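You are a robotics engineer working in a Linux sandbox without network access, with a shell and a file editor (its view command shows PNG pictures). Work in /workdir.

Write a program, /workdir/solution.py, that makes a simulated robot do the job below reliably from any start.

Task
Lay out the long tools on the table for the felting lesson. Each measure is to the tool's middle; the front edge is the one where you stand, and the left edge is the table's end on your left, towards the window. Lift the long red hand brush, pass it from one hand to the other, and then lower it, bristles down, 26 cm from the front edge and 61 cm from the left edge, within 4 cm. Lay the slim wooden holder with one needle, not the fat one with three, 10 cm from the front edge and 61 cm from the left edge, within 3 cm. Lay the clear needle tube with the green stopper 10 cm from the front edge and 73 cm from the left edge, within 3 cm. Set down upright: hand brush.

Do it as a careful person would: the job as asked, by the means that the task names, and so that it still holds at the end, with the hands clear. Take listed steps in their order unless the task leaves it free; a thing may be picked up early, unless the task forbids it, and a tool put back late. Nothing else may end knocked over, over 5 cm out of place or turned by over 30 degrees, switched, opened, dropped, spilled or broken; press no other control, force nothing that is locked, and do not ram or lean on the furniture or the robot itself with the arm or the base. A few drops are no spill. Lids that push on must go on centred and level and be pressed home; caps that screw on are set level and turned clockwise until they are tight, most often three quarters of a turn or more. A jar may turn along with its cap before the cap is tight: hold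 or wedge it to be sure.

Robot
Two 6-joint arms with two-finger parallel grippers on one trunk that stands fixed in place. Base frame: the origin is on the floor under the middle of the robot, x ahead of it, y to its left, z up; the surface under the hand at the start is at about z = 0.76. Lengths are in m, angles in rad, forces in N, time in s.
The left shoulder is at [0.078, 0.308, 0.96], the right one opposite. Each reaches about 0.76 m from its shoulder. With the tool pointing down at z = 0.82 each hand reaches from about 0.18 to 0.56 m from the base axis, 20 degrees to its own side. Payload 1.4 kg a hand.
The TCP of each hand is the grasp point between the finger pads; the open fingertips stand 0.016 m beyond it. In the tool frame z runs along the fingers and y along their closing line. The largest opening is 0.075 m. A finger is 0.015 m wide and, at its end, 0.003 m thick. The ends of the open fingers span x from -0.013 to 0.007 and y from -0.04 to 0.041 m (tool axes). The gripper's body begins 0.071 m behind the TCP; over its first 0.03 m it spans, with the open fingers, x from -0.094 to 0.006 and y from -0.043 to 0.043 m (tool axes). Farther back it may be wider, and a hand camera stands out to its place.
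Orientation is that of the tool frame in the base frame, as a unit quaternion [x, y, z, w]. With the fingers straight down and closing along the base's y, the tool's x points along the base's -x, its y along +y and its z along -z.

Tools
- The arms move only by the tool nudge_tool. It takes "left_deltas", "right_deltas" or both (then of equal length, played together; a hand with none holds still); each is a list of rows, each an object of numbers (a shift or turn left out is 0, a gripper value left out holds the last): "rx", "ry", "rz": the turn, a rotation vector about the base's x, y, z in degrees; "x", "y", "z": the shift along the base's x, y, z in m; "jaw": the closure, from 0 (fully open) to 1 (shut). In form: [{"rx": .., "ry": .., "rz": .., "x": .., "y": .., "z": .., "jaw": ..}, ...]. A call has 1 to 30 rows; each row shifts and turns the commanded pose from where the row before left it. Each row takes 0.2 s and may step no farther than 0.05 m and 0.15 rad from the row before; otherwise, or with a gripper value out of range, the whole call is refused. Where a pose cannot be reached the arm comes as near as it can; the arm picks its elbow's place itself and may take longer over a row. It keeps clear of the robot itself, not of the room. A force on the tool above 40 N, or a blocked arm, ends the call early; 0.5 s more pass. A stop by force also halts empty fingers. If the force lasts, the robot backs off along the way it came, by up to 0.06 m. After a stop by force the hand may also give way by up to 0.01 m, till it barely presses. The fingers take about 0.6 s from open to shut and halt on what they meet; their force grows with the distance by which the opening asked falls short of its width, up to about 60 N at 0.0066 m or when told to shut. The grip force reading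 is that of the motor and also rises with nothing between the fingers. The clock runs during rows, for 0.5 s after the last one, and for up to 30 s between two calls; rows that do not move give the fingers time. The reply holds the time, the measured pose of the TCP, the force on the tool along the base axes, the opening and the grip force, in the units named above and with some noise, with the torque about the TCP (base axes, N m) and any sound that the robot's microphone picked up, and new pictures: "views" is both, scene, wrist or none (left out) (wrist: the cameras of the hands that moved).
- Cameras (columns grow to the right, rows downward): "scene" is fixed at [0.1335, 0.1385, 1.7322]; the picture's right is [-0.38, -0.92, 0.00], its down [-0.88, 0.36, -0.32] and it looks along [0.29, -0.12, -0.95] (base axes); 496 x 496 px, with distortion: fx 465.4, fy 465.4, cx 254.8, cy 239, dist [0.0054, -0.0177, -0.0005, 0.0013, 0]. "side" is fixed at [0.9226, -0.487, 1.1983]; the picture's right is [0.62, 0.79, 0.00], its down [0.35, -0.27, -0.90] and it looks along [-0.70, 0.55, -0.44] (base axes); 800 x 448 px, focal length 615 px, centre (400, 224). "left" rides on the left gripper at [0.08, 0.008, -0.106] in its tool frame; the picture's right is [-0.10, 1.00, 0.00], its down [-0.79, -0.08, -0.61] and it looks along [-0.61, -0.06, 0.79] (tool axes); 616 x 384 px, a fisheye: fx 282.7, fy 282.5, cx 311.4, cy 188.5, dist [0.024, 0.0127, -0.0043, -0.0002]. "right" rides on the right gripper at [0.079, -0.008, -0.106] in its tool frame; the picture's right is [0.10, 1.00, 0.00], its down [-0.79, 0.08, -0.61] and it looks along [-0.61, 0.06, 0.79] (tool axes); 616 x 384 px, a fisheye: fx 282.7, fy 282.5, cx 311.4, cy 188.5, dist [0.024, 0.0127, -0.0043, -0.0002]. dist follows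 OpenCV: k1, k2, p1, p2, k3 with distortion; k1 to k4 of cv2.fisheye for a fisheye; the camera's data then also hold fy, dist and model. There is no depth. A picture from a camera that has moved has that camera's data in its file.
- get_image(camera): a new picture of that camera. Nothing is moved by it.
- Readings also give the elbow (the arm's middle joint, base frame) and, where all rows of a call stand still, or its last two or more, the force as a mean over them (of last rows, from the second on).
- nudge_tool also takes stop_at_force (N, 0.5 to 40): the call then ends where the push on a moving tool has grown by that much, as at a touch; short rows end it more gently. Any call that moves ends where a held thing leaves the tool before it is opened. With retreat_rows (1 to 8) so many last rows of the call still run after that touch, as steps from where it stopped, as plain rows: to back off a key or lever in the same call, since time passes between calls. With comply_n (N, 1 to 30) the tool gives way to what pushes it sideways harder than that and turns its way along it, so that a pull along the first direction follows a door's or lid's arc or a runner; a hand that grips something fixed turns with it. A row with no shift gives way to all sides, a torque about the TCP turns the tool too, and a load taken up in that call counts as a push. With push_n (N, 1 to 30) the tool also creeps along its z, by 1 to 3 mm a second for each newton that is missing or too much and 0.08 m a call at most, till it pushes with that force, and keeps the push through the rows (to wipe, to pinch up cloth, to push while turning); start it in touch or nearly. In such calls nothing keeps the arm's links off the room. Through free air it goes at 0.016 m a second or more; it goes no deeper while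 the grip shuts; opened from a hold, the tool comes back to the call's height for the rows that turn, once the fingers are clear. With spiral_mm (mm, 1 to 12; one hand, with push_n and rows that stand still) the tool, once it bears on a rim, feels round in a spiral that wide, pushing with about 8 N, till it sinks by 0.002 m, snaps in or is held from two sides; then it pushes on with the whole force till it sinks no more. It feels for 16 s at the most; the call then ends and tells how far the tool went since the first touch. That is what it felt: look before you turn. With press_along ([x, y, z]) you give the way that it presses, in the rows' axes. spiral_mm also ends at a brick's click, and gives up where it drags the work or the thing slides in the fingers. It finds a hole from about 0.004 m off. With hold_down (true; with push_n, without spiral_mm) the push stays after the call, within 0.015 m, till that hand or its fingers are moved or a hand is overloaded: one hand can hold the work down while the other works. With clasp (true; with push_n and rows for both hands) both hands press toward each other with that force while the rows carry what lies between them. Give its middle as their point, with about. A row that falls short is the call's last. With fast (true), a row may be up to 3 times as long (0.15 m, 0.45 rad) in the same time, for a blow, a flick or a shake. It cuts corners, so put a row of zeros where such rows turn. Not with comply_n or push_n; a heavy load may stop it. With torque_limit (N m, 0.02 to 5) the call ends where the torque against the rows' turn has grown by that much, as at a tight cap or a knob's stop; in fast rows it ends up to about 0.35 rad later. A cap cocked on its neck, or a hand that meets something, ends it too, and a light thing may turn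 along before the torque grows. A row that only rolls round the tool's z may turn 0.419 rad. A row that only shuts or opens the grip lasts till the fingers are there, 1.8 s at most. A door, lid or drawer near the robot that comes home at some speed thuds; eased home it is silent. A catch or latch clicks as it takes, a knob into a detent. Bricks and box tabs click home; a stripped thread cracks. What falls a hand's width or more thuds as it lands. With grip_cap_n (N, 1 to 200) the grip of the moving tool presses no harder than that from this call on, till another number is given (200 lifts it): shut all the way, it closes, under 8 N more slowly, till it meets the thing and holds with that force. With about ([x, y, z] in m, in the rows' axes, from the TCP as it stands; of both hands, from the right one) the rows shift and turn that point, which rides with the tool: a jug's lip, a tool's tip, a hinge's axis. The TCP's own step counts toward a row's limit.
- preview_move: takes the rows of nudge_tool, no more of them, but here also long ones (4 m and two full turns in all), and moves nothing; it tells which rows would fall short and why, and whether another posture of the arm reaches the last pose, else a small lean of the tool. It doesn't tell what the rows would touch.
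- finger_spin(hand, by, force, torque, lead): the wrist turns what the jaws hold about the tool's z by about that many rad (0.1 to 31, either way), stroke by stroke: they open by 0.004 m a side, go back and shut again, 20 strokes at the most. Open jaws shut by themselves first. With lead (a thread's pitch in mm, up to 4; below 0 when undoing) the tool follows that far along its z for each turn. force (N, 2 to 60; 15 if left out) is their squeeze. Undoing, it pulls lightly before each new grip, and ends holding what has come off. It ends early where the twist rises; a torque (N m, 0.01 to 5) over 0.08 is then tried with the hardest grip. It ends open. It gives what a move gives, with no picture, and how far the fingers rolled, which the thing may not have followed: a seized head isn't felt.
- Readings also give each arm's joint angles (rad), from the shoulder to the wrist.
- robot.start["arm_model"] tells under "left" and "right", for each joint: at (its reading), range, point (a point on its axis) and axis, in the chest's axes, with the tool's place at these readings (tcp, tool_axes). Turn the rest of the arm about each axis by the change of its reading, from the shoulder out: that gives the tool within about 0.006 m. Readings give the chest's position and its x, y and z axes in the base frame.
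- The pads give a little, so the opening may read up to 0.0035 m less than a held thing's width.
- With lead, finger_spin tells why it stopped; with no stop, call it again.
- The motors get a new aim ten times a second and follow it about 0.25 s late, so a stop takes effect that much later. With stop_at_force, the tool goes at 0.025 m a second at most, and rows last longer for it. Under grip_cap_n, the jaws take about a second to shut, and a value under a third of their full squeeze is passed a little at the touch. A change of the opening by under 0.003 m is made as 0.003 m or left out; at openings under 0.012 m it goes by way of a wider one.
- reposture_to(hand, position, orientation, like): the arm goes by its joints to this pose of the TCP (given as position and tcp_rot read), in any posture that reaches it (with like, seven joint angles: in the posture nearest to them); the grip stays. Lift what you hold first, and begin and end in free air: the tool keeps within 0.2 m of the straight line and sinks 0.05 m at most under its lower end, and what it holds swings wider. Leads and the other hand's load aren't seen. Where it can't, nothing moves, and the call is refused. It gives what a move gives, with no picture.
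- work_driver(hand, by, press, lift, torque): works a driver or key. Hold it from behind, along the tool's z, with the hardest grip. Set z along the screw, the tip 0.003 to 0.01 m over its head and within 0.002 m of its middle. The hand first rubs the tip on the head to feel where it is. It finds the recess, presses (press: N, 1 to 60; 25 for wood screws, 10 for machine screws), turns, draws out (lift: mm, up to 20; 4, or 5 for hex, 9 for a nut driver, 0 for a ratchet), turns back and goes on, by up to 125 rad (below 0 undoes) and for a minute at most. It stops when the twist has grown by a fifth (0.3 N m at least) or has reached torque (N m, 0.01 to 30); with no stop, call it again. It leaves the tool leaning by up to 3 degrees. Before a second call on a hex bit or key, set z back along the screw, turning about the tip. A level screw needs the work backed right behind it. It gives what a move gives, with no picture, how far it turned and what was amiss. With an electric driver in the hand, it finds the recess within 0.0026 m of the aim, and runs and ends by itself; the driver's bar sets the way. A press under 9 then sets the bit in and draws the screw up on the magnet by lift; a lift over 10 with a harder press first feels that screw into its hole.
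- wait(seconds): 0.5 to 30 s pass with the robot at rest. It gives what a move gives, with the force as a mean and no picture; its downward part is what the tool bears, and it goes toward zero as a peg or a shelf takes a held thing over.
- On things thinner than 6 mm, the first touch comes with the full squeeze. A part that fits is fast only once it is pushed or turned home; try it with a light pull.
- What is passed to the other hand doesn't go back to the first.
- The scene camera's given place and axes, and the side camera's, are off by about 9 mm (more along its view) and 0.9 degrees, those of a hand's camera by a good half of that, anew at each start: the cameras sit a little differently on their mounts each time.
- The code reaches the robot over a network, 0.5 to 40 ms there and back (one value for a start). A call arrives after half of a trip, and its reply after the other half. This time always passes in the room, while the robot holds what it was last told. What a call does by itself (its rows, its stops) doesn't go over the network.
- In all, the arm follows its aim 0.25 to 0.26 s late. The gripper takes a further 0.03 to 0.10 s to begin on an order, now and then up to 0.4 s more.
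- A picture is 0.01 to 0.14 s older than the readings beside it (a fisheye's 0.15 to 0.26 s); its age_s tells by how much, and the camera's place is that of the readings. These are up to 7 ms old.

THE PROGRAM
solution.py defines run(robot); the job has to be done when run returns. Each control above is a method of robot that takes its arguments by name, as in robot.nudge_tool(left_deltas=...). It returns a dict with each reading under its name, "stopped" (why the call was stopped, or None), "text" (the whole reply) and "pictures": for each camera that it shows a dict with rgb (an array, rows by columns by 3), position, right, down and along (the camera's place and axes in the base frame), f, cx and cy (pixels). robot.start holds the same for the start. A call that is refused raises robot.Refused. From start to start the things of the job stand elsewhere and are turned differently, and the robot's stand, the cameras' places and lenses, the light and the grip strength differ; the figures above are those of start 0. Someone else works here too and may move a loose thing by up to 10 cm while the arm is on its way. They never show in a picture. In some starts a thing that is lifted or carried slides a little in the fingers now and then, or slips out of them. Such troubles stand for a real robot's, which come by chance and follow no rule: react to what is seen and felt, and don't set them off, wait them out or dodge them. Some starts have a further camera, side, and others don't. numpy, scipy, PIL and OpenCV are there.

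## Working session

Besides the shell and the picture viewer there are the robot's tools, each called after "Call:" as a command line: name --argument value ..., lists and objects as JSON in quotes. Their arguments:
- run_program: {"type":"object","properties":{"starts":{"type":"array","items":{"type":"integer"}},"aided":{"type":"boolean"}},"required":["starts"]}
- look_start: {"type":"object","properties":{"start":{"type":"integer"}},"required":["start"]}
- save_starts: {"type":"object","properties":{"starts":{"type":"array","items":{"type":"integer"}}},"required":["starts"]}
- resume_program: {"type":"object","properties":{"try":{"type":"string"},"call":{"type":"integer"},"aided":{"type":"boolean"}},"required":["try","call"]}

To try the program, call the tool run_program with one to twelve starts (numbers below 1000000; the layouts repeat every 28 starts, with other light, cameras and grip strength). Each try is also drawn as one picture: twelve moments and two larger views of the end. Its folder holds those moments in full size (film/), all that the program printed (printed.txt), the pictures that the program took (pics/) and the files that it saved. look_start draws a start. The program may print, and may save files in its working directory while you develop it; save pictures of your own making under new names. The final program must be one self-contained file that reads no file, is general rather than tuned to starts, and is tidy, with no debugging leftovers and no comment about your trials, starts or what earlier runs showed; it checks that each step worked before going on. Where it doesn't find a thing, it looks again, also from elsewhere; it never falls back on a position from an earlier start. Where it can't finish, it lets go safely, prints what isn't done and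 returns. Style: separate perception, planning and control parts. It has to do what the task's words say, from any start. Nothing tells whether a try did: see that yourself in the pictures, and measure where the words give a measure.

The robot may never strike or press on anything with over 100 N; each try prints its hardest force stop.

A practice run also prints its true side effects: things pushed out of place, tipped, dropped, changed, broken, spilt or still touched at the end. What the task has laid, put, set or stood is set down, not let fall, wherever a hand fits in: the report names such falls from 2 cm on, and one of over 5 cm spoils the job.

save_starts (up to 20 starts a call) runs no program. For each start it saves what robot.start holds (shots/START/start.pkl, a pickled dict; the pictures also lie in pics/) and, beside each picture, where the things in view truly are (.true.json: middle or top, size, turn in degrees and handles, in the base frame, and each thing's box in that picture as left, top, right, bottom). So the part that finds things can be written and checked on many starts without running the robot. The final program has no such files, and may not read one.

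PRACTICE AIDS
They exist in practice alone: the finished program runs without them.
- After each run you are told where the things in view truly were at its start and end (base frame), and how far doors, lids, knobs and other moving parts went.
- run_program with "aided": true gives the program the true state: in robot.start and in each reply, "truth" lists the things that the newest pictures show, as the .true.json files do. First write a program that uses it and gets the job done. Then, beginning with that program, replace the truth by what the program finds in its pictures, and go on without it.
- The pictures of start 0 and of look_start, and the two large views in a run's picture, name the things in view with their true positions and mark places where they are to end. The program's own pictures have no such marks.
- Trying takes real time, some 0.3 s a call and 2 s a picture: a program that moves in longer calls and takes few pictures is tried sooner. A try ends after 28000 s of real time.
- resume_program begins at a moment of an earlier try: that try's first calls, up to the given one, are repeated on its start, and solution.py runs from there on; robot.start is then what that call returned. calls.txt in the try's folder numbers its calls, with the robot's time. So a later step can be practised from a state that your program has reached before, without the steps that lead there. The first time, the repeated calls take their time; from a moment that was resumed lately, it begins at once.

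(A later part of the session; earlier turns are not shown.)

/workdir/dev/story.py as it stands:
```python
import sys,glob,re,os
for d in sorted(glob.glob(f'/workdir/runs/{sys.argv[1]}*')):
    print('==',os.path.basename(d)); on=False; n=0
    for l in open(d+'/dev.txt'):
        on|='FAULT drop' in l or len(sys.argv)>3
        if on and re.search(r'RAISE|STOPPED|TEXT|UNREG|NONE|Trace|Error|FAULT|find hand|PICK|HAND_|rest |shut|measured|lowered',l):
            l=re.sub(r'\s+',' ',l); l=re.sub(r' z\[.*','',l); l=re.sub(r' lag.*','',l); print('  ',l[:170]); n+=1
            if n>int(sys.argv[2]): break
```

Call:
run_program --starts '[0,2,5,6,7,8,9,10]' --aided true

```text
start 0: the program ran to its end; ended at 224 s after 122 calls; force stops 0; side effects: none; picture: runs/019_start0/film.png
truly, at the start (base frame, m): hand brush middle [0.472, 0.147, 0.799], turned -52.0 degrees; craft table top [0.78, -0.15, 0.76], turned -90.0 degrees; slim wooden needle holder middle [0.38, -0.26, 0.766], turned 0.0 degrees; spare needle tube middle [0.476, -0.25, 0.769], turned -90.0 degrees; needle peg middle [0.379, -0.304, 0.766], turned 0.0 degrees; short felting needle middle [0.38, -0.325, 0.766], turned 0.0 degrees; needle tube stopper middle [0.43, -0.251, 0.769], turned -90.0 degrees; spare felting needle middle [0.478, -0.251, 0.765], turned -89.0 degrees; spare felting needle middle [0.478, -0.249, 0.764], turned -90.0 degrees; kitchen scale tare button middle [0.614, 0.435, 0.779], slid to -0.0 (shut 0.0, open 0.002); lilac wool tuft middle [0.617, 0.35, 0.771]; tool drawer middle [0.499, 0.27, 0.664], slid to 0.0 (shut 0.0, open 0.3); punch cap middle [0.639, -0.276, 0.775], turned -85.0 degrees; wooden holder handle middle [0.663, -0.249, 0.773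], turned -90.0 degrees; clear needle guard middle [0.668, -0.095, 0.786], slid to -0.0 (shut 0.0, open 0.022); wooden three-needle holder middle [0.695, -0.249, 0.773], turned -90.0 degrees
truly, at the end (base frame, m): hand brush middle [0.554, -0.01, 0.799], turned -100.0 degrees; craft table top [0.78, -0.15, 0.76], turned -90.0 degrees; slim wooden needle holder middle [0.38, -0.26, 0.766], turned 0.0 degrees; spare needle tube middle [0.476, -0.25, 0.769], turned -90.0 degrees; clear needle guard middle [0.668, -0.095, 0.786], slid to -0.0 (shut 0.0, open 0.022); guard lock collar middle [0.676, -0.105, 0.786], turned to -0.0 degrees (shut 0.0, open 60.0); spare felting needle middle [0.478, -0.249, 0.764], turned -90.0 degrees; spare felting needle middle [0.478, -0.251, 0.765], turned -89.0 degrees; seven-needle felting punch middle [0.694, -0.131, 0.786], turned 36.0 degrees; needle tube stopper middle [0.43, -0.251, 0.769], turned -90.0 degrees; wooden holder handle middle [0.663, -0.249, 0.773], turned -90.0 degrees; punch cap middle [0.639, -0.276, 0.775], turned -85.0 degrees; felting pad middle [0.733, -0.134, 0.766]; wooden three-needle holder middle [0.695, -0.249, 0.773], turned -90.0 degrees; needle peg middle [0.379, -0.304, 0.766], turned 0.0 degrees; square shade card middle [0.774, -0.088, 0.772], its own corners [[0.711, -0.086, 0.772], [0.776, -0.15, 0.772], [0.836, -0.09, 0.772], [0.771, -0.025, 0.772]], 100% lying open
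truly, parts that move: kitchen scale tare button slides from 0 (shut) to 2 (open) mm: -0 at the start, -0 to -0 on the way, -0 at the end; tool drawer slides from 0 (shut) to 300 (open) mm: 0 at the start, 0 to 0 on the way, 0 at the end; clear needle guard slides from 0 (shut) to 22 (open) mm: -0 at the start, -0 to -0 on the way, -0 at the end; notions drawer slides from 0 (shut) to 300 (open) mm: 0 at the start, 0 to 0 on the way, 0 at the end; guard lock collar turns from 0 (shut) to 60 (open) degrees: -0 at the start, -0 to -0 on the way, -0 at the end
Trying again: the hand brush is not in the left hand.
solution.py:1667: UserWarning: Gimbal lock detected. Setting third angle to zero since it is not possible to uniquely determine all angles.
  if after: after(r,self,*a,**k)
Done: all three tools were seen in their places.
calls 122 sim 222.5 real 515

start 2: the program ran to its end; ended at 298 s after 159 calls; force stops 0; side effects: none; picture: runs/019_start2/film.png
truly, at the start (base frame, m): hand brush middle [0.566, 0.06, 0.799], turned 176.0 degrees; craft table top [0.83, -0.1, 0.76], turned -90.0 degrees; slim wooden needle holder middle [0.43, -0.21, 0.766], turned 0.0 degrees; spare needle tube middle [0.526, -0.201, 0.769], turned -90.0 degrees; needle peg middle [0.429, -0.254, 0.766], turned 0.0 degrees; needle tube stopper middle [0.48, -0.201, 0.769], turned -90.0 degrees; spare felting needle middle [0.528, -0.199, 0.764], turned -90.0 degrees
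truly, at the end (base frame, m): hand brush middle [0.602, 0.048, 0.799], turned -70.0 degrees; slim wooden needle holder middle [0.43, -0.21, 0.766], turned 0.0 degrees; spare needle tube middle [0.526, -0.202, 0.769], turned -88.0 degrees; clear needle guard middle [0.718, -0.045, 0.786], slid to -0.0 (shut 0.0, open 0.022); guard lock collar middle [0.726, -0.055, 0.786], turned to -0.0 degrees (shut 0.0, open 60.0); yellow wool tuft middle [0.721, 0.33, 0.769]; tool drawer middle [0.549, 0.32, 0.664], slid to 0.0 (shut 0.0, open 0.3); lilac wool tuft middle [0.667, 0.4, 0.771]; seven-needle felting punch middle [0.744, -0.081, 0.786], turned 36.0 degrees; needle peg middle [0.429, -0.254, 0.766], turned 0.0 degrees; square shade card middle [0.824, -0.038, 0.772], its own corners [[0.761, -0.036, 0.772], [0.826, -0.1, 0.772], [0.886, -0.04, 0.772], [0.821, 0.024, 0.772]], 100% lying open; felting pad middle [0.783, -0.084, 0.766]; brown wool tuft middle [0.791, 0.367, 0.771]; spare felting needle middle [0.527, -0.2, 0.764], turned -88.0 degrees; needle tube stopper middle [0.479, -0.203, 0.769], turned -88.0 degrees; wooden holder handle middle [0.713, -0.199, 0.773], turned -90.0 degrees
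truly, parts that move: kitchen scale tare button slides from 0 (shut) to 2 (open) mm: -0 at the start, -0 to -0 on the way, -0 at the end; clear needle guard slides from 0 (shut) to 22 (open) mm: -0 at the start, -0 to -0 on the way, -0 at the end; guard lock collar turns from 0 (shut) to 60 (open) degrees: -0 at the start, -0 to -0 on the way, -0 at the end; tool drawer slides from 0 (shut) to 300 (open) mm: 0 at the start, 0 to 0 on the way, 0 at the end; notions drawer slides from 0 (shut) to 300 (open) mm: 0 at the start, 0 to 0 on the way, 0 at the end
Trying again: the hand brush is not in the right hand.
solution.py:1667: UserWarning: Gimbal lock detected. Setting third angle to zero since it is not possible to uniquely determine all angles.
  if after: after(r,self,*a,**k)
Done: all three tools were seen in their places.
calls 159 sim 296.3 real 722

start 5: the program ran to its end; ended at 229 s after 126 calls; force stops 0; side effects: none; picture: runs/019_start5/film.png
truly, at the start (base frame, m): hand brush middle [0.383, -0.053, 0.799], turned 46.0 degrees; craft table top [0.78, -0.15, 0.76], turned -90.0 degrees; slim wooden needle holder middle [0.38, -0.26, 0.766], turned 0.0 degrees; spare needle tube middle [0.476, -0.251, 0.769], turned -90.0 degrees; needle peg middle [0.379, -0.304, 0.766], turned 0.0 degrees; short felting needle middle [0.38, -0.325, 0.766], turned 0.0 degrees; needle tube stopper middle [0.43, -0.251, 0.769], turned -90.0 degrees; spare felting needle middle [0.478, -0.249, 0.764], turned -90.0 degrees; spare felting needle middle [0.478, -0.251, 0.765], turned -89.0 degrees; punch cap middle [0.639, -0.277, 0.775], turned -85.0 degrees; wooden holder handle middle [0.663, -0.249, 0.773], turned -90.0 degrees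; clear needle guard middle [0.668, -0.095, 0.786], slid to -0.0 (shut 0.0, open 0.022); guard lock collar middle [0.676, -0.105, 0.786], turned to -0.0 degrees (shut 0.0, open 60.0); wooden three-needle holder middle [0.695, -0.249, 0.773], turned -90.0 degrees; seven-needle felting punch middle [0.694, -0.131, 0.786], turned 36.0 degrees
truly, at the end (base frame, m): hand brush middle [0.548, 0.002, 0.799], turned 110.0 degrees; slim wooden needle holder middle [0.302, -0.269, 0.766], turned 6.0 degrees; spare needle tube middle [0.489, -0.298, 0.769], turned 157.0 degrees; short felting needle middle [0.309, -0.333, 0.766], turned 6.0 degrees; needle peg middle [0.306, -0.312, 0.766], turned 6.0 degrees; yellow wool tuft middle [0.671, 0.28, 0.769]; clear needle guard middle [0.668, -0.095, 0.786], slid to -0.0 (shut 0.0, open 0.022); guard lock collar middle [0.676, -0.105, 0.786], turned to -0.0 degrees (shut 0.0, open 60.0); tool drawer middle [0.499, 0.27, 0.664], slid to 0.0 (shut 0.0, open 0.3); lilac wool tuft middle [0.617, 0.35, 0.771]; needle tube stopper middle [0.471, -0.341, 0.769], turned 157.0 degrees; seven-needle felting punch middle [0.694, -0.131, 0.786], turned 36.0 degrees; spare felting needle middle [0.489, -0.299, 0.764], turned 156.0 degrees; spare felting needle middle [0.491, -0.298, 0.764], turned 155.0 degrees; brown wool tuft middle [0.741, 0.317, 0.771]; square shade card middle [0.774, -0.088, 0.772], its own corners [[0.711, -0.086, 0.772], [0.776, -0.15, 0.772], [0.836, -0.09, 0.772], [0.771, -0.026, 0.772]], 100% lying open
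truly, parts that move: clear needle guard slides from 0 (shut) to 22 (open) mm: -0 at the start, -0 to -0 on the way, -0 at the end; guard lock collar turns from 0 (shut) to 60 (open) degrees: -0 at the start, -0 to -0 on the way, -0 at the end; kitchen scale tare button slides from 0 (shut) to 2 (open) mm: -0 at the start, -0 to -0 on the way, -0 at the end; notions drawer slides from 0 (shut) to 300 (open) mm: 0 at the start, 0 to 0 on the way, 0 at the end; tool drawer slides from 0 (shut) to 300 (open) mm: 0 at the start, 0 to 0 on the way, 0 at the end
Trying again: the hand brush is not in the left hand.
solution.py:1667: UserWarning: Gimbal lock detected. Setting third angle to zero since it is not possible to uniquely determine all angles.
  if after: after(r,self,*a,**k)
Done: all three tools were seen in their places.
calls 126 sim 227.4 real 538

start 6: the program ran to its end; ended at 323 s after 181 calls; force stops 0; side effects: none; picture: runs/019_start6/film.png
truly, at the start (base frame, m): hand brush middle [0.467, 0.044, 0.799], turned 34.0 degrees; craft table top [0.78, -0.1, 0.76], turned -90.0 degrees; slim wooden needle holder middle [0.38, -0.21, 0.766], turned 0.0 degrees; spare needle tube middle [0.476, -0.201, 0.769], turned -90.0 degrees; needle peg middle [0.379, -0.254, 0.766], turned 0.0 degrees; needle tube stopper middle [0.43, -0.201, 0.769], turned -90.0 degrees; spare felting needle middle [0.478, -0.199, 0.764], turned -90.0 degrees; spare felting needle middle [0.478, -0.201, 0.765], turned -89.0 degrees; punch cap middle [0.639, -0.227, 0.775], turned -85.0 degrees; wooden holder handle middle [0.663, -0.199, 0.773], turned -90.0 degrees
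truly, at the end (base frame, m): hand brush middle [0.551, 0.054, 0.799], turned 90.0 degrees; craft table top [0.78, -0.1, 0.76], turned -90.0 degrees; slim wooden needle holder middle [0.38, -0.21, 0.766], turned 0.0 degrees; spare needle tube middle [0.476, -0.201, 0.769], turned -90.0 degrees; yellow wool tuft middle [0.671, 0.33, 0.769]; clear needle guard middle [0.668, -0.045, 0.786], slid to -0.0 (shut 0.0, open 0.022); guard lock collar middle [0.676, -0.055, 0.786], turned to -0.0 degrees (shut 0.0, open 60.0); lilac wool tuft middle [0.617, 0.4, 0.771]; tool drawer middle [0.499, 0.32, 0.664], slid to 0.0 (shut 0.0, open 0.3); needle peg middle [0.379, -0.254, 0.766], turned 0.0 degrees; seven-needle felting punch middle [0.694, -0.081, 0.786], turned 36.0 degrees; brown wool tuft middle [0.741, 0.367, 0.771]; square shade card middle [0.774, -0.038, 0.772], its own corners [[0.711, -0.036, 0.772], [0.776, -0.1, 0.772], [0.836, -0.04, 0.772], [0.771, 0.024, 0.772]], 100% lying open; felting pad middle [0.733, -0.084, 0.766]; needle tube stopper middle [0.43, -0.201, 0.769], turned -90.0 degrees; spare felting needle middle [0.478, -0.201, 0.765], turned -89.0 degrees
truly, parts that move: kitchen scale tare button slides from 0 (shut) to 2 (open) mm: -0 at the start, -0 to -0 on the way, -0 at the end; notions drawer slides from 0 (shut) to 300 (open) mm: 0 at the start, 0 to 0 on the way, 0 at the end; tool drawer slides from 0 (shut) to 300 (open) mm: 0 at the start, 0 to 0 on the way, 0 at the end; clear needle guard slides from 0 (shut) to 22 (open) mm: -0 at the start, -0 to -0 on the way, -0 at the end; guard lock collar turns from 0 (shut) to 60 (open) degrees: -0 at the start, -0 to -0 on the way, -0 at the end
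Trying again: the hand brush is not in the right hand.
Trying again: the hand brush cannot be set down with this grip.
While clearing the right hand: the hand brush cannot be set down with this grip.
While clearing the right hand: the hand brush cannot be set down with this grip.
solution.py:1667: UserWarning: Gimbal lock detected. Setting third angle to zero since it is not possible to uniquely determine all angles.
  if after: after(r,self,*a,**k)
Done: all three tools were seen in their places.
calls 181 sim 321.5 real 719

start 7: the program ran to its end; ended at 382 s after 218 calls; force stops 0; side effects: none; picture: runs/019_start7/film.png
truly, at the start (base frame, m): hand brush middle [0.405, 0.274, 0.799], turned -36.0 degrees; craft table top [0.73, -0.1, 0.76], turned -90.0 degrees; slim wooden needle holder middle [0.33, -0.21, 0.766], turned 0.0 degrees; spare needle tube middle [0.426, -0.201, 0.769], turned -90.0 degrees; needle tube stopper middle [0.38, -0.201, 0.769], turned -90.0 degrees; needle peg middle [0.329, -0.254, 0.766], turned 0.0 degrees; spare felting needle middle [0.428, -0.199, 0.764], turned -90.0 degrees; spare felting needle middle [0.428, -0.201, 0.765], turned -89.0 degrees; short felting needle middle [0.33, -0.275, 0.766], turned 0.0 degrees; punch cap middle [0.589, -0.227, 0.775], turned -85.0 degrees; clear needle guard middle [0.618, -0.045, 0.786], slid to -0.0 (shut 0.0, open 0.022); wooden holder handle middle [0.613, -0.199, 0.773], turned -90.0 degrees; guard lock collar middle [0.626, -0.055, 0.786], turned to -0.0 degrees (shut 0.0, open 60.0); seven-needle felting punch middle [0.644, -0.081, 0.786], turned 36.0 degrees; wooden three-needle holder middle [0.645, -0.199, 0.773], turned -90.0 degrees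; holder needle middle [0.68, -0.198, 0.778], turned -90.0 degrees
truly, at the end (base frame, m): hand brush middle [0.504, 0.049, 0.799], turned 80.0 degrees; craft table top [0.73, -0.1, 0.76], turned -90.0 degrees; slim wooden needle holder middle [0.33, -0.21, 0.766], turned 0.0 degrees; spare needle tube middle [0.426, -0.201, 0.769], turned -90.0 degrees; clear needle guard middle [0.618, -0.045, 0.786], slid to -0.0 (shut 0.0, open 0.022); guard lock collar middle [0.626, -0.055, 0.786], turned to -0.0 degrees (shut 0.0, open 60.0); seven-needle felting punch middle [0.644, -0.081, 0.786], turned 36.0 degrees; spare felting needle middle [0.428, -0.199, 0.764], turned -90.0 degrees; spare felting needle middle [0.428, -0.201, 0.765], turned -89.0 degrees; needle tube stopper middle [0.38, -0.201, 0.769], turned -90.0 degrees; wooden holder handle middle [0.613, -0.199, 0.773], turned -90.0 degrees; punch cap middle [0.589, -0.227, 0.775], turned -85.0 degrees; felting pad middle [0.683, -0.084, 0.766]; wooden three-needle holder middle [0.645, -0.199, 0.773], turned -90.0 degrees; holder needle middle [0.68, -0.198, 0.778], turned -90.0 degrees; holder needle middle [0.68, -0.195, 0.771], turned -90.0 degrees
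truly, parts that move: clear needle guard slides from 0 (shut) to 22 (open) mm: -0 at the start, -0 to -0 on the way, -0 at the end; guard lock collar turns from 0 (shut) to 60 (open) degrees: -0 at the start, -0 to -0 on the way, -0 at the end; kitchen scale tare button slides from 0 (shut) to 2 (open) mm: -0 at the start, -0 to -0 on the way, -0 at the end; tool drawer slides from 0 (shut) to 300 (open) mm: 0 at the start, 0 to 0 on the way, 0 at the end
Trying again: the hand brush is not in the left hand.
solution.py:1667: UserWarning: Gimbal lock detected. Setting third angle to zero since it is not possible to uniquely determine all angles.
  if after: after(r,self,*a,**k)
Trying again: the hand brush is not in the left hand.
Trying again: a move was cut short: out of reach.
While clearing the left hand: a move was cut short: out of reach.
Done: all three tools were seen in their places.
calls 218 sim 380.1 real 878

start 8: the program ran to its end; ended at 163 s after 93 calls; force stops 0; side effects: brush was dropped, not set down; hand brush was let fall 6 cm into its place; picture: runs/019_start8/film.png
truly, at the start (base frame, m): hand brush middle [0.463, 0.186, 0.799], turned 117.0 degrees; craft table top [0.78, -0.1, 0.76], turned -90.0 degrees; slim wooden needle holder middle [0.38, -0.21, 0.766], turned 0.0 degrees; spare needle tube middle [0.476, -0.201, 0.769], turned -90.0 degrees; needle peg middle [0.379, -0.254, 0.766], turned 0.0 degrees; needle tube stopper middle [0.43, -0.201, 0.769], turned -90.0 degrees; spare felting needle middle [0.478, -0.201, 0.765], turned -89.0 degrees; spare felting needle middle [0.478, -0.199, 0.764], turned -90.0 degrees; punch cap middle [0.639, -0.227, 0.775], turned -85.0 degrees; wooden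 holder handle middle [0.663, -0.199, 0.773], turned -90.0 degrees; wooden three-needle holder middle [0.695, -0.199, 0.773], turned -90.0 degrees; clear needle guard middle [0.668, -0.045, 0.786], slid to -0.0 (shut 0.0, open 0.022); guard lock collar middle [0.676, -0.055, 0.786], turned to -0.0 degrees (shut 0.0, open 60.0); kitchen scale tare button middle [0.614, 0.485, 0.779], slid to -0.0 (shut 0.0, open 0.002); seven-needle felting punch middle [0.694, -0.081, 0.786], turned 36.0 degrees; white foam block middle [0.677, -0.353, 0.77]
truly, at the end (base frame, m): hand brush middle [0.549, 0.051, 0.799], turned 79.0 degrees; craft table top [0.78, -0.1, 0.76], turned -90.0 degrees; slim wooden needle holder middle [0.38, -0.21, 0.766], turned 0.0 degrees; spare needle tube middle [0.476, -0.201, 0.769], turned -90.0 degrees; clear needle guard middle [0.668, -0.045, 0.786], slid to -0.0 (shut 0.0, open 0.022); guard lock collar middle [0.676, -0.055, 0.786], turned to -0.0 degrees (shut 0.0, open 60.0); punch needle middle [0.681, -0.068, 0.791], turned 36.0 degrees; seven-needle felting punch middle [0.694, -0.081, 0.786], turned 36.0 degrees; spare felting needle middle [0.478, -0.199, 0.764], turned -90.0 degrees; spare felting needle middle [0.478, -0.201, 0.765], turned -89.0 degrees; needle tube stopper middle [0.43, -0.201, 0.769], turned -90.0 degrees; wooden holder handle middle [0.663, -0.199, 0.773], turned -90.0 degrees; punch cap middle [0.639, -0.227, 0.775], turned -85.0 degrees; felting pad middle [0.733, -0.084, 0.766]; wooden three-needle holder middle [0.695, -0.199, 0.773], turned -90.0 degrees; square shade card middle [0.774, -0.038, 0.772], its own corners [[0.711, -0.036, 0.772], [0.776, -0.1, 0.772], [0.836, -0.04, 0.772], [0.771, 0.024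, 0.772]], 100% lying open
truly, parts that move: clear needle guard slides from 0 (shut) to 22 (open) mm: -0 at the start, -0 to -0 on the way, -0 at the end; guard lock collar turns from 0 (shut) to 60 (open) degrees: -0 at the start, -0 to -0 on the way, -0 at the end; kitchen scale tare button slides from 0 (shut) to 2 (open) mm: -0 at the start, -0 to -0 on the way, -0 at the end; notions drawer slides from 0 (shut) to 300 (open) mm: 0 at the start, 0 to 0 on the way, 0 at the end; tool drawer slides from 0 (shut) to 300 (open) mm: 0 at the start, 0 to 0 on the way, 0 at the end
Trying again: the hand brush is not in the right hand.
Done: all three tools were seen in their places.
calls 93 sim 161.6 real 415

start 9: the program ran to its end; ended at 275 s after 158 calls; force stops 0; side effects: brush was dropped, not set down; hand brush was let fall 7 cm into its place; picture: runs/019_start9/film.png
truly, at the start (base frame, m): hand brush middle [0.518, 0.098, 0.799], turned 69.0 degrees; craft table top [0.78, -0.15, 0.76], turned -90.0 degrees; slim wooden needle holder middle [0.38, -0.26, 0.766], turned 0.0 degrees; spare needle tube middle [0.476, -0.251, 0.769], turned -90.0 degrees; needle tube stopper middle [0.43, -0.251, 0.769], turned -90.0 degrees; needle peg middle [0.379, -0.304, 0.766], turned 0.0 degrees; short felting needle middle [0.38, -0.325, 0.766], turned 0.0 degrees; spare felting needle middle [0.478, -0.249, 0.764], turned -90.0 degrees; spare felting needle middle [0.478, -0.251, 0.765], turned -89.0 degrees; punch cap middle [0.639, -0.277, 0.775], turned -85.0 degrees; wooden holder handle middle [0.663, -0.249, 0.773], turned -90.0 degrees; clear needle guard middle [0.668, -0.095, 0.786], slid to -0.0 (shut 0.0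, open 0.022); guard lock collar middle [0.676, -0.105, 0.786], turned to -0.0 degrees (shut 0.0, open 60.0); kitchen scale tare button middle [0.614, 0.435, 0.779], slid to -0.0 (shut 0.0, open 0.002); seven-needle felting punch middle [0.694, -0.131, 0.786], turned 36.0 degrees; wooden three-needle holder middle [0.695, -0.249, 0.773], turned -90.0 degrees
truly, at the end (base frame, m): hand brush middle [0.548, -0.001, 0.799], turned 100.0 degrees; craft table top [0.78, -0.15, 0.76], turned -90.0 degrees; slim wooden needle holder middle [0.38, -0.26, 0.766], turned 0.0 degrees; spare needle tube middle [0.476, -0.251, 0.769], turned -90.0 degrees; yellow wool tuft middle [0.671, 0.28, 0.769]; clear needle guard middle [0.67, -0.094, 0.786], slid to -0.0 (shut 0.0, open 0.022); tool drawer middle [0.499, 0.27, 0.664], slid to 0.0 (shut 0.0, open 0.3); short felting needle middle [0.38, -0.325, 0.766], turned 0.0 degrees; needle peg middle [0.379, -0.304, 0.766], turned 0.0 degrees; lilac wool tuft middle [0.617, 0.35, 0.771]; guard lock collar middle [0.677, -0.105, 0.786], turned to -0.0 degrees (shut 0.0, open 60.0); seven-needle felting punch middle [0.695, -0.131, 0.786], turned 35.0 degrees; brown wool tuft middle [0.741, 0.317, 0.771]; needle tube stopper middle [0.43, -0.251, 0.769], turned -90.0 degrees; square shade card middle [0.775, -0.089, 0.772], its own corners [[0.713, -0.086, 0.772], [0.777, -0.151, 0.772], [0.838, -0.092, 0.772], [0.774, -0.027, 0.772]], 100% lying open; felting pad middle [0.734, -0.134, 0.766]
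truly, parts that move: clear needle guard slides from 0 (shut) to 22 (open) mm: -0 at the start, -0 to -0 on the way, -0 at the end; guard lock collar turns from 0 (shut) to 60 (open) degrees: -0 at the start, -0 to -0 on the way, -0 at the end; kitchen scale tare button slides from 0 (shut) to 2 (open) mm: -0 at the start, -0 to -0 on the way, -0 at the end; tool drawer slides from 0 (shut) to 300 (open) mm: 0 at the start, 0 to 0 on the way, 0 at the end; notions drawer slides from 0 (shut) to 300 (open) mm: 0 at the start, 0 to 0 on the way, 0 at the end
Trying again: the hand brush is not in the left hand.
solution.py:1667: UserWarning: Gimbal lock detected. Setting third angle to zero since it is not possible to uniquely determine all angles.
  if after: after(r,self,*a,**k)
Trying again: a move was cut short: out of reach.
While clearing the left hand: a move was cut short: out of reach.
Trying again: a move was cut short: out of reach.
While clearing the left hand: a move was cut short: out of reach.
Done: all three tools were seen in their places.
calls 158 sim 273.1 real 658

start 10: the program ran to its end; ended at 309 s after 167 calls; force stops 0; side effects: none; picture: runs/019_start10/film.png
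truly, at the start (base frame, m): hand brush middle [0.392, 0.079, 0.799], turned 3.0 degrees; craft table top [0.78, -0.05, 0.76], turned -90.0 degrees; slim wooden needle holder middle [0.38, -0.16, 0.766], turned 0.0 degrees; spare needle tube middle [0.476, -0.15, 0.769], turned -90.0 degrees; needle peg middle [0.379, -0.204, 0.766], turned 0.0 degrees; needle tube stopper middle [0.43, -0.151, 0.769], turned -90.0 degrees; short felting needle middle [0.38, -0.225, 0.766], turned 0.0 degrees; spare felting needle middle [0.478, -0.149, 0.764], turned -90.0 degrees; spare felting needle middle [0.478, -0.151, 0.765], turned -89.0 degrees; punch cap middle [0.639, -0.176, 0.775], turned -85.0 degrees; wooden holder handle middle [0.663, -0.149, 0.773], turned -90.0 degrees; lilac wool tuft middle [0.617, 0.45, 0.771]; clear needle guard middle [0.668, 0.005, 0.786], slid to -0.0 (shut 0.0, open 0.022); tool drawer middle [0.499, 0.37, 0.664], slid to 0.0 (shut 0.0, open 0.3); kitchen scale tare button middle [0.614, 0.535, 0.779], slid to -0.0 (shut 0.0, open 0.002); guard lock collar middle [0.676, -0.005, 0.786], turned to -0.0 degrees (shut 0.0, open 60.0)
truly, at the end (base frame, m): hand brush middle [0.554, 0.11, 0.799], turned 91.0 degrees; craft table top [0.78, -0.05, 0.76], turned -90.0 degrees; slim wooden needle holder middle [0.38, -0.16, 0.766], turned 0.0 degrees; spare needle tube middle [0.476, -0.15, 0.769], turned -90.0 degrees; yellow wool tuft middle [0.671, 0.38, 0.769]; clear needle guard middle [0.668, 0.005, 0.786], slid to -0.0 (shut 0.0, open 0.022); guard lock collar middle [0.676, -0.005, 0.786], turned to -0.0 degrees (shut 0.0, open 60.0); lilac wool tuft middle [0.617, 0.45, 0.771]; tool drawer middle [0.499, 0.37, 0.664], slid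 to 0.0 (shut 0.0, open 0.3); seven-needle felting punch middle [0.694, -0.031, 0.786], turned 36.0 degrees; brown wool tuft middle [0.741, 0.417, 0.771]; short felting needle middle [0.38, -0.225, 0.766], turned 0.0 degrees; needle peg middle [0.379, -0.204, 0.766], turned 0.0 degrees; square shade card middle [0.774, 0.012, 0.772], its own corners [[0.711, 0.014, 0.772], [0.776, -0.05, 0.772], [0.836, 0.01, 0.772], [0.771, 0.075, 0.772]], 100% lying open; felting pad middle [0.733, -0.034, 0.766]; kitchen scale tare button middle [0.614, 0.535, 0.779], slid to -0.0 (shut 0.0, open 0.002)
truly, parts that move: clear needle guard slides from 0 (shut) to 22 (open) mm: -0 at the start, -0 to -0 on the way, -0 at the end; tool drawer slides from 0 (shut) to 300 (open) mm: 0 at the start, 0 to 0 on the way, 0 at the end; kitchen scale tare button slides from 0 (shut) to 2 (open) mm: -0 at the start, -0 to -0 on the way, -0 at the end; guard lock collar turns from 0 (shut) to 60 (open) degrees: -0 at the start, -0 to -0 on the way, -0 at the end; notions drawer slides from 0 (shut) to 300 (open) mm: 0 at the start, 0 to 0 on the way, 0 at the end
Trying again: the hand brush is not in the left hand.
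Trying again: the hand brush is not where it was seen.
solution.py:1667: UserWarning: Gimbal lock detected. Setting third angle to zero since it is not possible to uniquely determine all angles.
  if after: after(r,self,*a,**k)
Done: all three tools were seen in their places.
calls 167 sim 307.5 real 697
```

```bash
cd /workdir/dev; python story.py 019_start9 60 | cut -c1-200; python story.py 019_start5 60 | cut -c1-170;
```

```text
== 019_start9
   [ 36 82.9] FAULT drop taker row 9 
   [ 37 85.9] TEXT ['heard: thud'] 
   [ 37 85.9] FAULT at [0.5356, 0.0707, 0.9092] 
   [ 40 88.9] RAISE Setback the hand brush is not in the left hand 
   [ 47 100.8] find hand brush [0.516 0.037 0.778] y114.6 p-0.1 r90.5 TRUE(47) [0.55 0.053 0.778] y115.0 t90
   [ 47 100.8] PICK_UP left hand brush 
   [ 49 115.1] find hand brush [0.512 0.044 0.778] y114.1 p0.1 r89.5 TRUE(49) [0.55 0.053 0.778] y115.0 t90
   [ 51 118.7] find hand brush [0.512 0.045 0.778] y114.1 p0.1 r89.5 TRUE(51) [0.55 0.053 0.778] y115.0 t90
   [ 58 125.8] lowered left [0.584 0.033 0.781] h-66 l34 b1 [-1.1 -0. 0.4] [ 0.1 -0.1 -0. ]
   [ 59 127.3] shut left 0.0221 52.4 [-0.04 0.003 0.061] h-34 l-180 b90 
   [ 59 127.3] rest [ 0.425 -0.053 0.761] y119.7 p0.0 r4.0 hand [ 0.445 -0.087 0.822] h-60 l34 b86 
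   [ 63 140.7] measured [ 0.431 -0.052 0.805] y115.7 p-5.3 r3.4 grip [-0.032 0.004 0.059] h-94 l120 b84 mid [ 0.435 -0.055 0.844] TRUE(63) [ 0.433 -0.055 0.844] y116.0 t7
   [ 71 149.7] lowered left [ 0.441 -0.08 0.817] h-6 l89 b82 [0.2 0.4 0.6] [ 0. -0.3 0.1]
   [ 74 154.0] TEXT ["left hand out of reach, approached as far as the arm can: row 2 (row 2: the arm would meet the robot's body; short by 0.004 m and 0.0 rad)"] 
   [ 74 154.0] RAISE Setback a move was cut short: out of reach 
   [ 76 155.5] TEXT ["left hand out of reach, approached as far as the arm can: row 1 (row 1: the arm would meet the robot's body; short by 0.012 m and 0.0 rad)"] 
   [ 76 155.5] RAISE Setback a move was cut short: out of reach 
   [ 86 163.3] find hand brush [ 0.39 -0.061 0.779] y106.1 p-0.0 r90.7 TRUE(86) [ 0.426 -0.051 0.778] y106.0 t90
   [ 86 163.3] PICK_UP left hand brush 
   [ 89 179.2] find hand brush [ 0.388 -0.054 0.778] y105.7 p0.3 r90.0 TRUE(89) [ 0.426 -0.051 0.778] y106.0 t90
   [ 91 182.6] find hand brush [ 0.388 -0.056 0.778] y105.7 p0.1 r90.0 TRUE(91) [ 0.426 -0.051 0.778] y106.0 t90
   [ 99 191.1] lowered left [ 0.467 -0.111 0.781] h-74 l34 b-0 [ 0.1 0. -0.7] [ 0.1 -0.1 0.2]
   [100 192.7] shut left 0.0217 52.1 [-0.075 0.002 0.061] h-34 l-180 b90 
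   [100 192.7] rest [0.425 0.047 0.761] y119.7 p0.0 r4.0 hand [ 0.464 -0.017 0.822] h-60 l34 b86 
   [104 205.5] measured [0.436 0.048 0.814] y114.8 p-1.8 r3.7 grip [-0.07 0.001 0.061] h-96 l118 b86 mid [0.439 0.048 0.853] TRUE(104) [0.438 0.047 0.853] y115.0 t5
   [112 214.5] lowered left [ 0.463 -0.012 0.819] h-21 l74 b84 [0.6 0.1 1.9] [ 0.3 -0.5 -0.6]
   [115 218.7] TEXT ["left hand out of reach, approached as far as the arm can: row 4 (row 4: the arm would meet the robot's body; short by 0.01 m and 0.0 rad)"] 
   [115 218.7] RAISE Setback a move was cut short: out of reach 
   [117 220.2] TEXT ["left hand out of reach, approached as far as the arm can: row 1 (row 1: the arm would meet the robot's body; short by 0.012 m and 0.0 rad)"] 
   [117 220.2] RAISE Setback a move was cut short: out of reach 
   [127 228.0] find hand brush [0.427 0.046 0.76 ] y118.9 p0.1 r-0.1 TRUE(127) [0.425 0.046 0.799] y119.0 t0
   [127 228.0] PICK_UP left hand brush 
   [129 237.3] find hand brush [0.427 0.047 0.76 ] y118.8 p-0.2 r-0.0 TRUE(129) [0.425 0.046 0.799] y119.0 t0
   [131 240.7] find hand brush [0.427 0.047 0.759] y118.8 p-0.1 r-0.1 TRUE(131) [0.425 0.046 0.799] y119.0 t0
   [141 250.4] lowered left [0.391 0.112 0.812] h-61 l28 b0 [ 1. -0.5 0.2] [-0.1 -0.2 0.1]
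   [142 251.7] shut left 0.0357 52.0 [0.074 0. 0.053] h-180 l28 b0 
   [142 251.7] rest [ 0.548 -0.002 0.76 ] y99.7 p0.0 r0.0 hand [0.536 0.071 0.813] h-80 l28 b0 
   [145 258.6] measured [0.543 0.005 0.814] y100.4 p-1.5 r-0.3 grip [0.074 0. 0.052] h180 l28 b-2 mid [0.543 0.004 0.853] TRUE(145) [0.542 0.002 0.853] y101.0 t2
   [152 266.8] lowered left [0.535 0.071 0.809] h-80 l28 b-2 [-0.3 0.8 3.2] [-0. 0.3 0.4]
   [158 273.1] find hand brush [ 0.546 -0.002 0.76 ] y99.7 p0.0 r-0.1 TRUE(158) [ 0.546 -0.003 0.799] y100.0 t0
== 019_start5
   [ 41 86.3] FAULT drop taker row 1 
   [ 42 87.7] TEXT ['heard: thud'] 
   [ 42 87.7] FAULT at [0.4627, 0.0225, 0.912] 
   [ 45 90.7] RAISE Setback the hand brush is not in the left hand 
   [ 52 101.4] find hand brush [ 0.471 -0.117 0.779] y82.6 p-0.1 r-90.9 TRUE(52) [ 0.432 -0.114 0.778] y82.0 t90
   [ 52 101.4] PICK_UP left hand brush 
   [ 55 118.3] find hand brush [ 0.473 -0.112 0.778] y82.1 p0.4 r-89.8 TRUE(55) [ 0.432 -0.114 0.778] y82.0 t90
   [ 57 121.9] find hand brush [ 0.473 -0.11 0.778] y82.3 p0.4 r-89.9 TRUE(57) [ 0.432 -0.114 0.778] y82.0 t90
   [ 71 135.5] lowered left [ 0.402 -0.176 0.782] h-98 l34 b-0 [-0.8 0.4 -4.2] [ 0.2 0.2 -0.1]
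   [ 72 137.0] shut left 0.0218 59.9 [-0.075 0.001 0.061] h34 l-180 b-90 
   [ 72 137.0] rest [0.478 0.154 0.761] y180.0 p0.0 r-4.0 hand [0.553 0.149 0.822] h-0 l34 b-86 
   [ 77 154.5] look left [0.552 0.149 0.873] h-2 l36 b-85 err [-1.5 5.9 -8. ] [ 3.4 0.3 -0. ] None UNREGISTERED 
   [ 77 154.5] measured [0.49 0.157 0.814] y-180.0 p-2.3 r-8.8 grip [-0.06 -0.001 0.062] h34 l-179 b-86 mid [0.491 0.151 0.852] TRUE(77) [0.492 0.135 0.857] y-178.0 t4
   [ 85 163.7] lowered left [0.538 0.151 0.82 ] h-83 l117 b-88 [ 2.6 -0.6 -8.2] [ 0.1 4.1 -0.3]
   [ 93 180.1] find hand brush [0.475 0.136 0.76 ] y-177.6 p0.0 r-0.1 TRUE(93) [0.473 0.136 0.799] y-178.0 t0
   [ 93 180.1] PICK_UP left hand brush 
   [ 95 189.8] find hand brush [0.474 0.136 0.759] y-177.7 p-0.3 r-0.0 TRUE(95) [0.473 0.136 0.799] y-178.0 t0
   [ 97 192.8] find hand brush [0.475 0.136 0.759] y-177.6 p-0.1 r-0.0 TRUE(97) [0.473 0.136 0.799] y-178.0 t0
   [104 199.8] lowered left [0.4 0.133 0.812] h2 l20 b0 [-0.5 0.2 0.7] [ 0.1 0.5 -0. ]
   [105 201.1] shut left 0.0358 59.8 [ 0.075 -0. 0.054] h180 l20 b0 
   [105 201.1] rest [0.548 0.001 0.76 ] y110.0 p0.0 r0.0 hand [0.522 0.071 0.814] h-70 l20 b0 
   [109 210.9] measured [0.539 0.006 0.793] y110.1 p-2.4 r1.1 grip [0.074 0. 0.053] h-180 l20 b-1 mid [0.54 0.004 0.832] TRUE(109) [0.54 0.005 0.832] y110.0 t3
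   [120 221.8] lowered left [0.523 0.07 0.81 ] h-70 l20 b-1 [-1.2 2.2 2.3] [0.3 0.4 0. ]
   [126 227.4] find hand brush [0.546 0.002 0.76 ] y110.3 p-0.0 r-0.1 TRUE(126) [0.546 0.003 0.799] y110.0 t0
```

```bash
cd /workdir/dev; python story.py 019_start7 70 | grep -v "find hand" | cut -c1-170;python story.py 019_start6 26 | cut -c1-150; python story.py 019_start10 12 | cut -c1-150;  grep -h "out of reach, app" ../runs/019*/dev.txt | cut -c1-260
```

```text
== 019_start7
   [ 24 55.8] FAULT drop giver row 6 
   [ 25 57.9] FAULT at [0.3568, 0.3081, 0.9169] 
   [ 28 60.9] RAISE Setback the hand brush is not in the left hand 
   [ 35 70.1] PICK_UP left hand brush 
   [ 46 92.1] lowered left [0.307 0.373 0.781] h-43 l10 b-0 [ 0.5 -0.5 -0.2] [-0. -0.2 -0.2]
   [ 47 93.6] shut left 0.0217 50.3 [-0.074 -0.003 0.061] h170 l-180 b90 
   [ 47 93.6] rest [0.382 0.146 0.778] y0.0 p0.0 r-90.0 hand [0.307 0.207 0.781] h-0 l10 b0 
   [ 48 99.1] STOPPED stopped in row 25 (left hand): the held thing left the tool; the commanded pose is now the measured one 
   [ 48 99.1] TEXT ['stopped in row 25 (left hand): the held thing left the tool; the commanded pose is now the measured one'] 
   [ 48 99.1] RAISE Setback the hand brush is not in the left hand 
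   [ 55 107.8] PICK_UP left hand brush 
   [ 65 129.7] lowered left [0.288 0.251 0.782] h-3 l10 b0 [-1.1 0.2 -0.5] [ 0.1 -0. -0.1]
   [ 66 131.2] shut left 0.0218 50.3 [-0.076 -0.002 0.061] h170 l-180 b90 
   [ 66 131.2] rest [0.43 0.002 0.761] y-150.0 p0.0 r-4.0 hand [0.496 0.038 0.822] h-150 l10 b86 
   [ 71 149.8] measured [0.418 0.014 0.808] y-150.4 p-4.7 r-9.0 grip [-0.077 -0.001 0.063] h-93 l-83 b87 mid [0.424 0.011 0.846] TRUE(71) [0.424 0.01 0.846] y-150.0 t10
   [ 80 160.0] lowered left [0.498 0.037 0.821] h170 l-30 b85 [-0.7 -2.8 2.3] [ 0.3 0.5 -0.5]
   [ 88 177.0] PICK_UP right hand brush 
   [101 202.2] lowered right [ 0.456 -0.097 0.804] h32 l25 b-0 [-0.2 -0.2 -3.1] [-0.2 0.2 0.1]
   [102 203.5] shut right 0.0352 49.8 [0.045 0. 0.023] h0 l-158 b0 
   [102 203.5] rest [ 0.382 -0.047 0.805] y180.0 p0.0 r120.0 hand [ 0.336 -0.027 0.793] h-0 l22 b60 
   [106 213.3] measured [ 0.34 -0.064 0.863] y172.7 p3.2 r124.7 grip [ 0.016 -0.001 0.029] h-1 l-166 b-1 mid [ 0.346 -0.032 0.841] TRUE(106) [ 0.346 -0.033 0.841] y173.0 
   [117 225.0] lowered right [ 0.365 -0.022 0.786] h3 l16 b61 [0.2 3.1 4.6] [ 1.1 -0.2 0.7]
   [124 236.8] PICK_UP left hand brush 
   [140 265.5] lowered left [0.456 0. 0.782] h1 l22 b0 [-0.9 1.4 -1. ] [0.1 0.2 0.3]
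   [141 267.2] shut left 0.0218 50.0 [-0.074 0.002 0.061] h-22 l-180 b90 
   [141 267.2] rest [0.428 0.097 0.761] y120.0 p0.0 r4.0 hand [0.467 0.034 0.822] h-60 l22 b86 
   [146 283.2] measured [0.433 0.099 0.815] y116.7 p-3.3 r5.7 grip [-0.07 0.001 0.062] h-83 l119 b86 mid [0.437 0.099 0.854] TRUE(146) [0.438 0.099 0.854] y117.0 t6
   [154 292.5] lowered left [0.467 0.038 0.82 ] h-16 l66 b85 [-0.1 -0.5 1.6] [-0. -0.5 0.3]
   [157 296.1] TEXT ["left hand out of reach, approached as far as the arm can: row 5 (row 5: the arm would meet the robot's body; short by 0.019 m and 0.0 rad)"] 
   [157 296.1] RAISE Setback a move was cut short: out of reach 
   [159 297.6] TEXT ["left hand out of reach, approached as far as the arm can: row 1 (row 1: the arm would meet the robot's body; short by 0.012 m and 0.0 rad)"] 
   [159 297.6] RAISE Setback a move was cut short: out of reach 
   [160 298.3] TEXT ["left hand out of reach, approached as far as the arm can: row 1 (row 1: the arm would meet the robot's body; short by 0.019 m and 0.0 rad)"] 
   [160 298.3] RAISE Setback a move was cut short: out of reach 
   [169 305.4] PICK_UP left hand brush 
   [182 325.7] lowered left [0.392 0.164 0.812] h-60 l22 b0 [ 0.5 -0.3 -0.3] [ 0. -0.2 -0. ]
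   [183 327.2] shut left 0.0358 49.9 [0.074 0. 0.053] h-180 l22 b0 
   [183 327.2] HAND_OVER 
   [187 338.3] measured [0.418 0.055 0.857] y91.4 p-0.6 r1.2 grip [ 0.075 -0.001 0.052] h180 l22 b0 mid [0.419 0.055 0.896] TRUE(187) [0.418 0.056 0.896] y91.0 t2
   [190 342.1] measured [0.418 0.056 0.857] y91.3 p-0.9 r1.2 grip [ 0.074 -0.001 0.052] h180 l22 b0 mid [0.419 0.055 0.896] TRUE(190) [0.418 0.056 0.896] y91.0 t2
   [193 347.7] shut right 0.0217 49.9 [-0.055 0. 0.064] h-0 l29 b0 
   [197 351.5] measured [0.413 0.048 0.849] y90.9 p1.4 r2.7 grip [-0.054 -0.001 0.06 ] h0 l30 b-0 mid [0.414 0.049 0.888] TRUE(197) [0.414 0.05 0.888] y91.0 t2
   [198 358.2] rest [0.502 0.048 0.76 ] y80.0 p0.0 r0.0 hand [ 0.493 -0.005 0.82 ] h80 l30 b-0 
   [201 362.5] measured [0.49 0.04 0.809] y80.3 p1.8 r2.0 grip [-0.054 -0.001 0.059] h0 l29 b-1 mid [0.492 0.041 0.848] TRUE(201) [0.492 0.042 0.847] y80.0 t2
   [212 374.2] lowered right [ 0.493 -0.005 0.816] h80 l29 b-1 [1.1 0.1 2.5] [-0.2 -0.2 -0.2]
== 019_start6
   [ 22 50.5] FAULT drop giver row 18 
   [ 23 55.1] FAULT at [0.4463, -0.0248, 0.9314] 
   [ 26 58.0] RAISE Setback the hand brush is not in the right hand 
   [ 33 68.3] find hand brush [0.524 0.005 0.828] y62.3 p4.2 r179.9 TRUE(33) [0.522 0.004 0.79 ] y62.0 t177
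   [ 33 68.3] PICK_UP right hand brush 
   [ 35 81.9] find hand brush [0.524 0.004 0.827] y61.0 p3.3 r180.0 TRUE(35) [0.522 0.004 0.79 ] y62.0 t177
   [ 37 85.4] find hand brush [0.524 0.004 0.827] y60.8 p3.2 r180.0 TRUE(37) [0.522 0.004 0.79 ] y62.0 t177
   [ 40 90.2] lowered right [0.545 0.042 0.805] h61 l31 b-0 [-5.2 -1.2 -3.3] [-0.6 1.4 -0.1]
   [ 41 91.6] shut right 0.0213 50.0 [0.042 0. 0.023] h180 l-146 b0 
   [ 41 91.6] RAISE Setback the hand brush cannot be set down with this grip 
   [ 42 92.3] RAISE Setback the hand brush cannot be set down with this grip 
   [ 42 92.3] RAISE Setback the hand brush cannot be set down with this grip 
   [ 49 100.5] lowered right [0.54 0.041 0.819] h61 l29 b0 [ -5.1 -5.1 -15.7] [-1.3 1.7 0. ]
   [ 59 114.4] find hand brush [0.515 0.003 0.828] y61.6 p4.0 r179.8 TRUE(59) [0.513 0.001 0.79 ] y61.0 t177
   [ 59 114.4] PICK_UP right hand brush 
   [ 61 127.8] find hand brush [0.515 0.001 0.827] y59.2 p3.3 r179.9 TRUE(61) [0.513 0.001 0.79 ] y61.0 t177
   [ 63 131.3] find hand brush [0.515 0.001 0.827] y59.8 p3.3 r180.0 TRUE(63) [0.513 0.001 0.79 ] y61.0 t177
   [ 69 138.7] lowered right [0.537 0.039 0.805] h60 l31 b-0 [-0.7 0.4 -0.7] [-0.1 0.2 -0.1]
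   [ 70 140.2] shut right 0.0216 50.0 [0.045 0. 0.021] h180 l-146 b0 
   [ 70 140.2] rest [ 0.428 -0.041 0.805] y0.0 p0.0 r-120.0 hand [ 0.473 -0.023 0.794] h-0 l34 b60 
   [ 74 150.8] measured [ 0.426 -0.041 0.842] y0.2 p0.3 r-123.9 grip [0.045 0.001 0.024] h-178 l-146 b-2 mid [ 0.425 -0.008 0.82 ] TRUE(74) [ 0.426 -0
   [ 84 161.3] lowered right [ 0.473 -0.021 0.789] h-4 l31 b62 [1.7 1.2 2.3] [ 0.9 -0.1 0.3]
   [ 92 174.6] find hand brush [ 0.429 -0.052 0.778] y0.2 p-0.0 r-90.9 TRUE(92) [ 0.431 -0.013 0.778] y0.0 t90
   [ 92 174.6] PICK_UP right hand brush 
   [ 94 188.3] find hand brush [ 0.432 -0.053 0.778] y-0.1 p0.3 r-90.1 TRUE(94) [ 0.431 -0.013 0.778] y0.0 t90
   [ 96 191.4] find hand brush [ 0.43 -0.053 0.779] y-0.1 p0.2 r-90.0 TRUE(96) [ 0.431 -0.013 0.778] y0.0 t90
   [110 203.6] lowered right [0.39 0.008 0.782] h-0 l10 b-0 [ 0.1 0.5 -1.1] [-0. 0. 0.]
== 019_start10
   [ 39 85.7] FAULT drop taker row 7 
   [ 40 88.3] TEXT ['heard: thud'] 
   [ 40 88.3] FAULT at [0.5318, 0.1522, 0.9224] 
   [ 43 91.2] RAISE Setback the hand brush is not in the left hand 
   [ 50 102.2] find hand brush [0.412 0.048 0.829] y88.7 p3.9 r-180.0 TRUE(50) [0.411 0.047 0.79 ] y89.0 t177
   [ 50 102.2] PICK_UP left hand brush 
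   [ 52 113.5] find hand brush [0.412 0.047 0.827] y88.7 p3.4 r-180.0 TRUE(52) [0.411 0.047 0.79 ] y89.0 t177
   [ 54 117.0] find hand brush NONE TRUE(54) [0.411 0.047 0.79 ] y89.0 t177
   [ 54 117.0] RAISE Setback the hand brush is not where it was seen 
   [ 61 128.2] find hand brush [0.412 0.049 0.828] y88.7 p4.3 r-179.9 TRUE(61) [0.411 0.047 0.79 ] y89.0 t177
   [ 61 128.2] PICK_UP left hand brush 
   [ 63 139.5] find hand brush [0.412 0.047 0.827] y88.7 p3.5 r-180.0 TRUE(63) [0.411 0.047 0.79 ] y89.0 t177
   [ 65 142.9] find hand brush [0.412 0.046 0.827] y88.7 p3.5 r-180.0 TRUE(65) [0.411 0.047 0.79 ] y89.0 t177
[157  296.1] TEXT ["left hand out of reach, approached as far as the arm can: row 5 (row 5: the arm would meet the robot's body; short by 0.019 m and 0.0 rad)"]
[159  297.6] TEXT ["left hand out of reach, approached as far as the arm can: row 1 (row 1: the arm would meet the robot's body; short by 0.012 m and 0.0 rad)"]
[160  298.3] TEXT ["left hand out of reach, approached as far as the arm can: row 1 (row 1: the arm would meet the robot's body; short by 0.019 m and 0.0 rad)"]
[ 74  154.0] TEXT ["left hand out of reach, approached as far as the arm can: row 2 (row 2: the arm would meet the robot's body; short by 0.004 m and 0.0 rad)"]
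[ 76  155.5] TEXT ["left hand out of reach, approached as far as the arm can: row 1 (row 1: the arm would meet the robot's body; short by 0.012 m and 0.0 rad)"]
[115  218.7] TEXT ["left hand out of reach, approached as far as the arm can: row 4 (row 4: the arm would meet the robot's body; short by 0.01 m and 0.0 rad)"]
[117  220.2] TEXT ["left hand out of reach, approached as far as the arm can: row 1 (row 1: the arm would meet the robot's body; short by 0.012 m and 0.0 rad)"]
```

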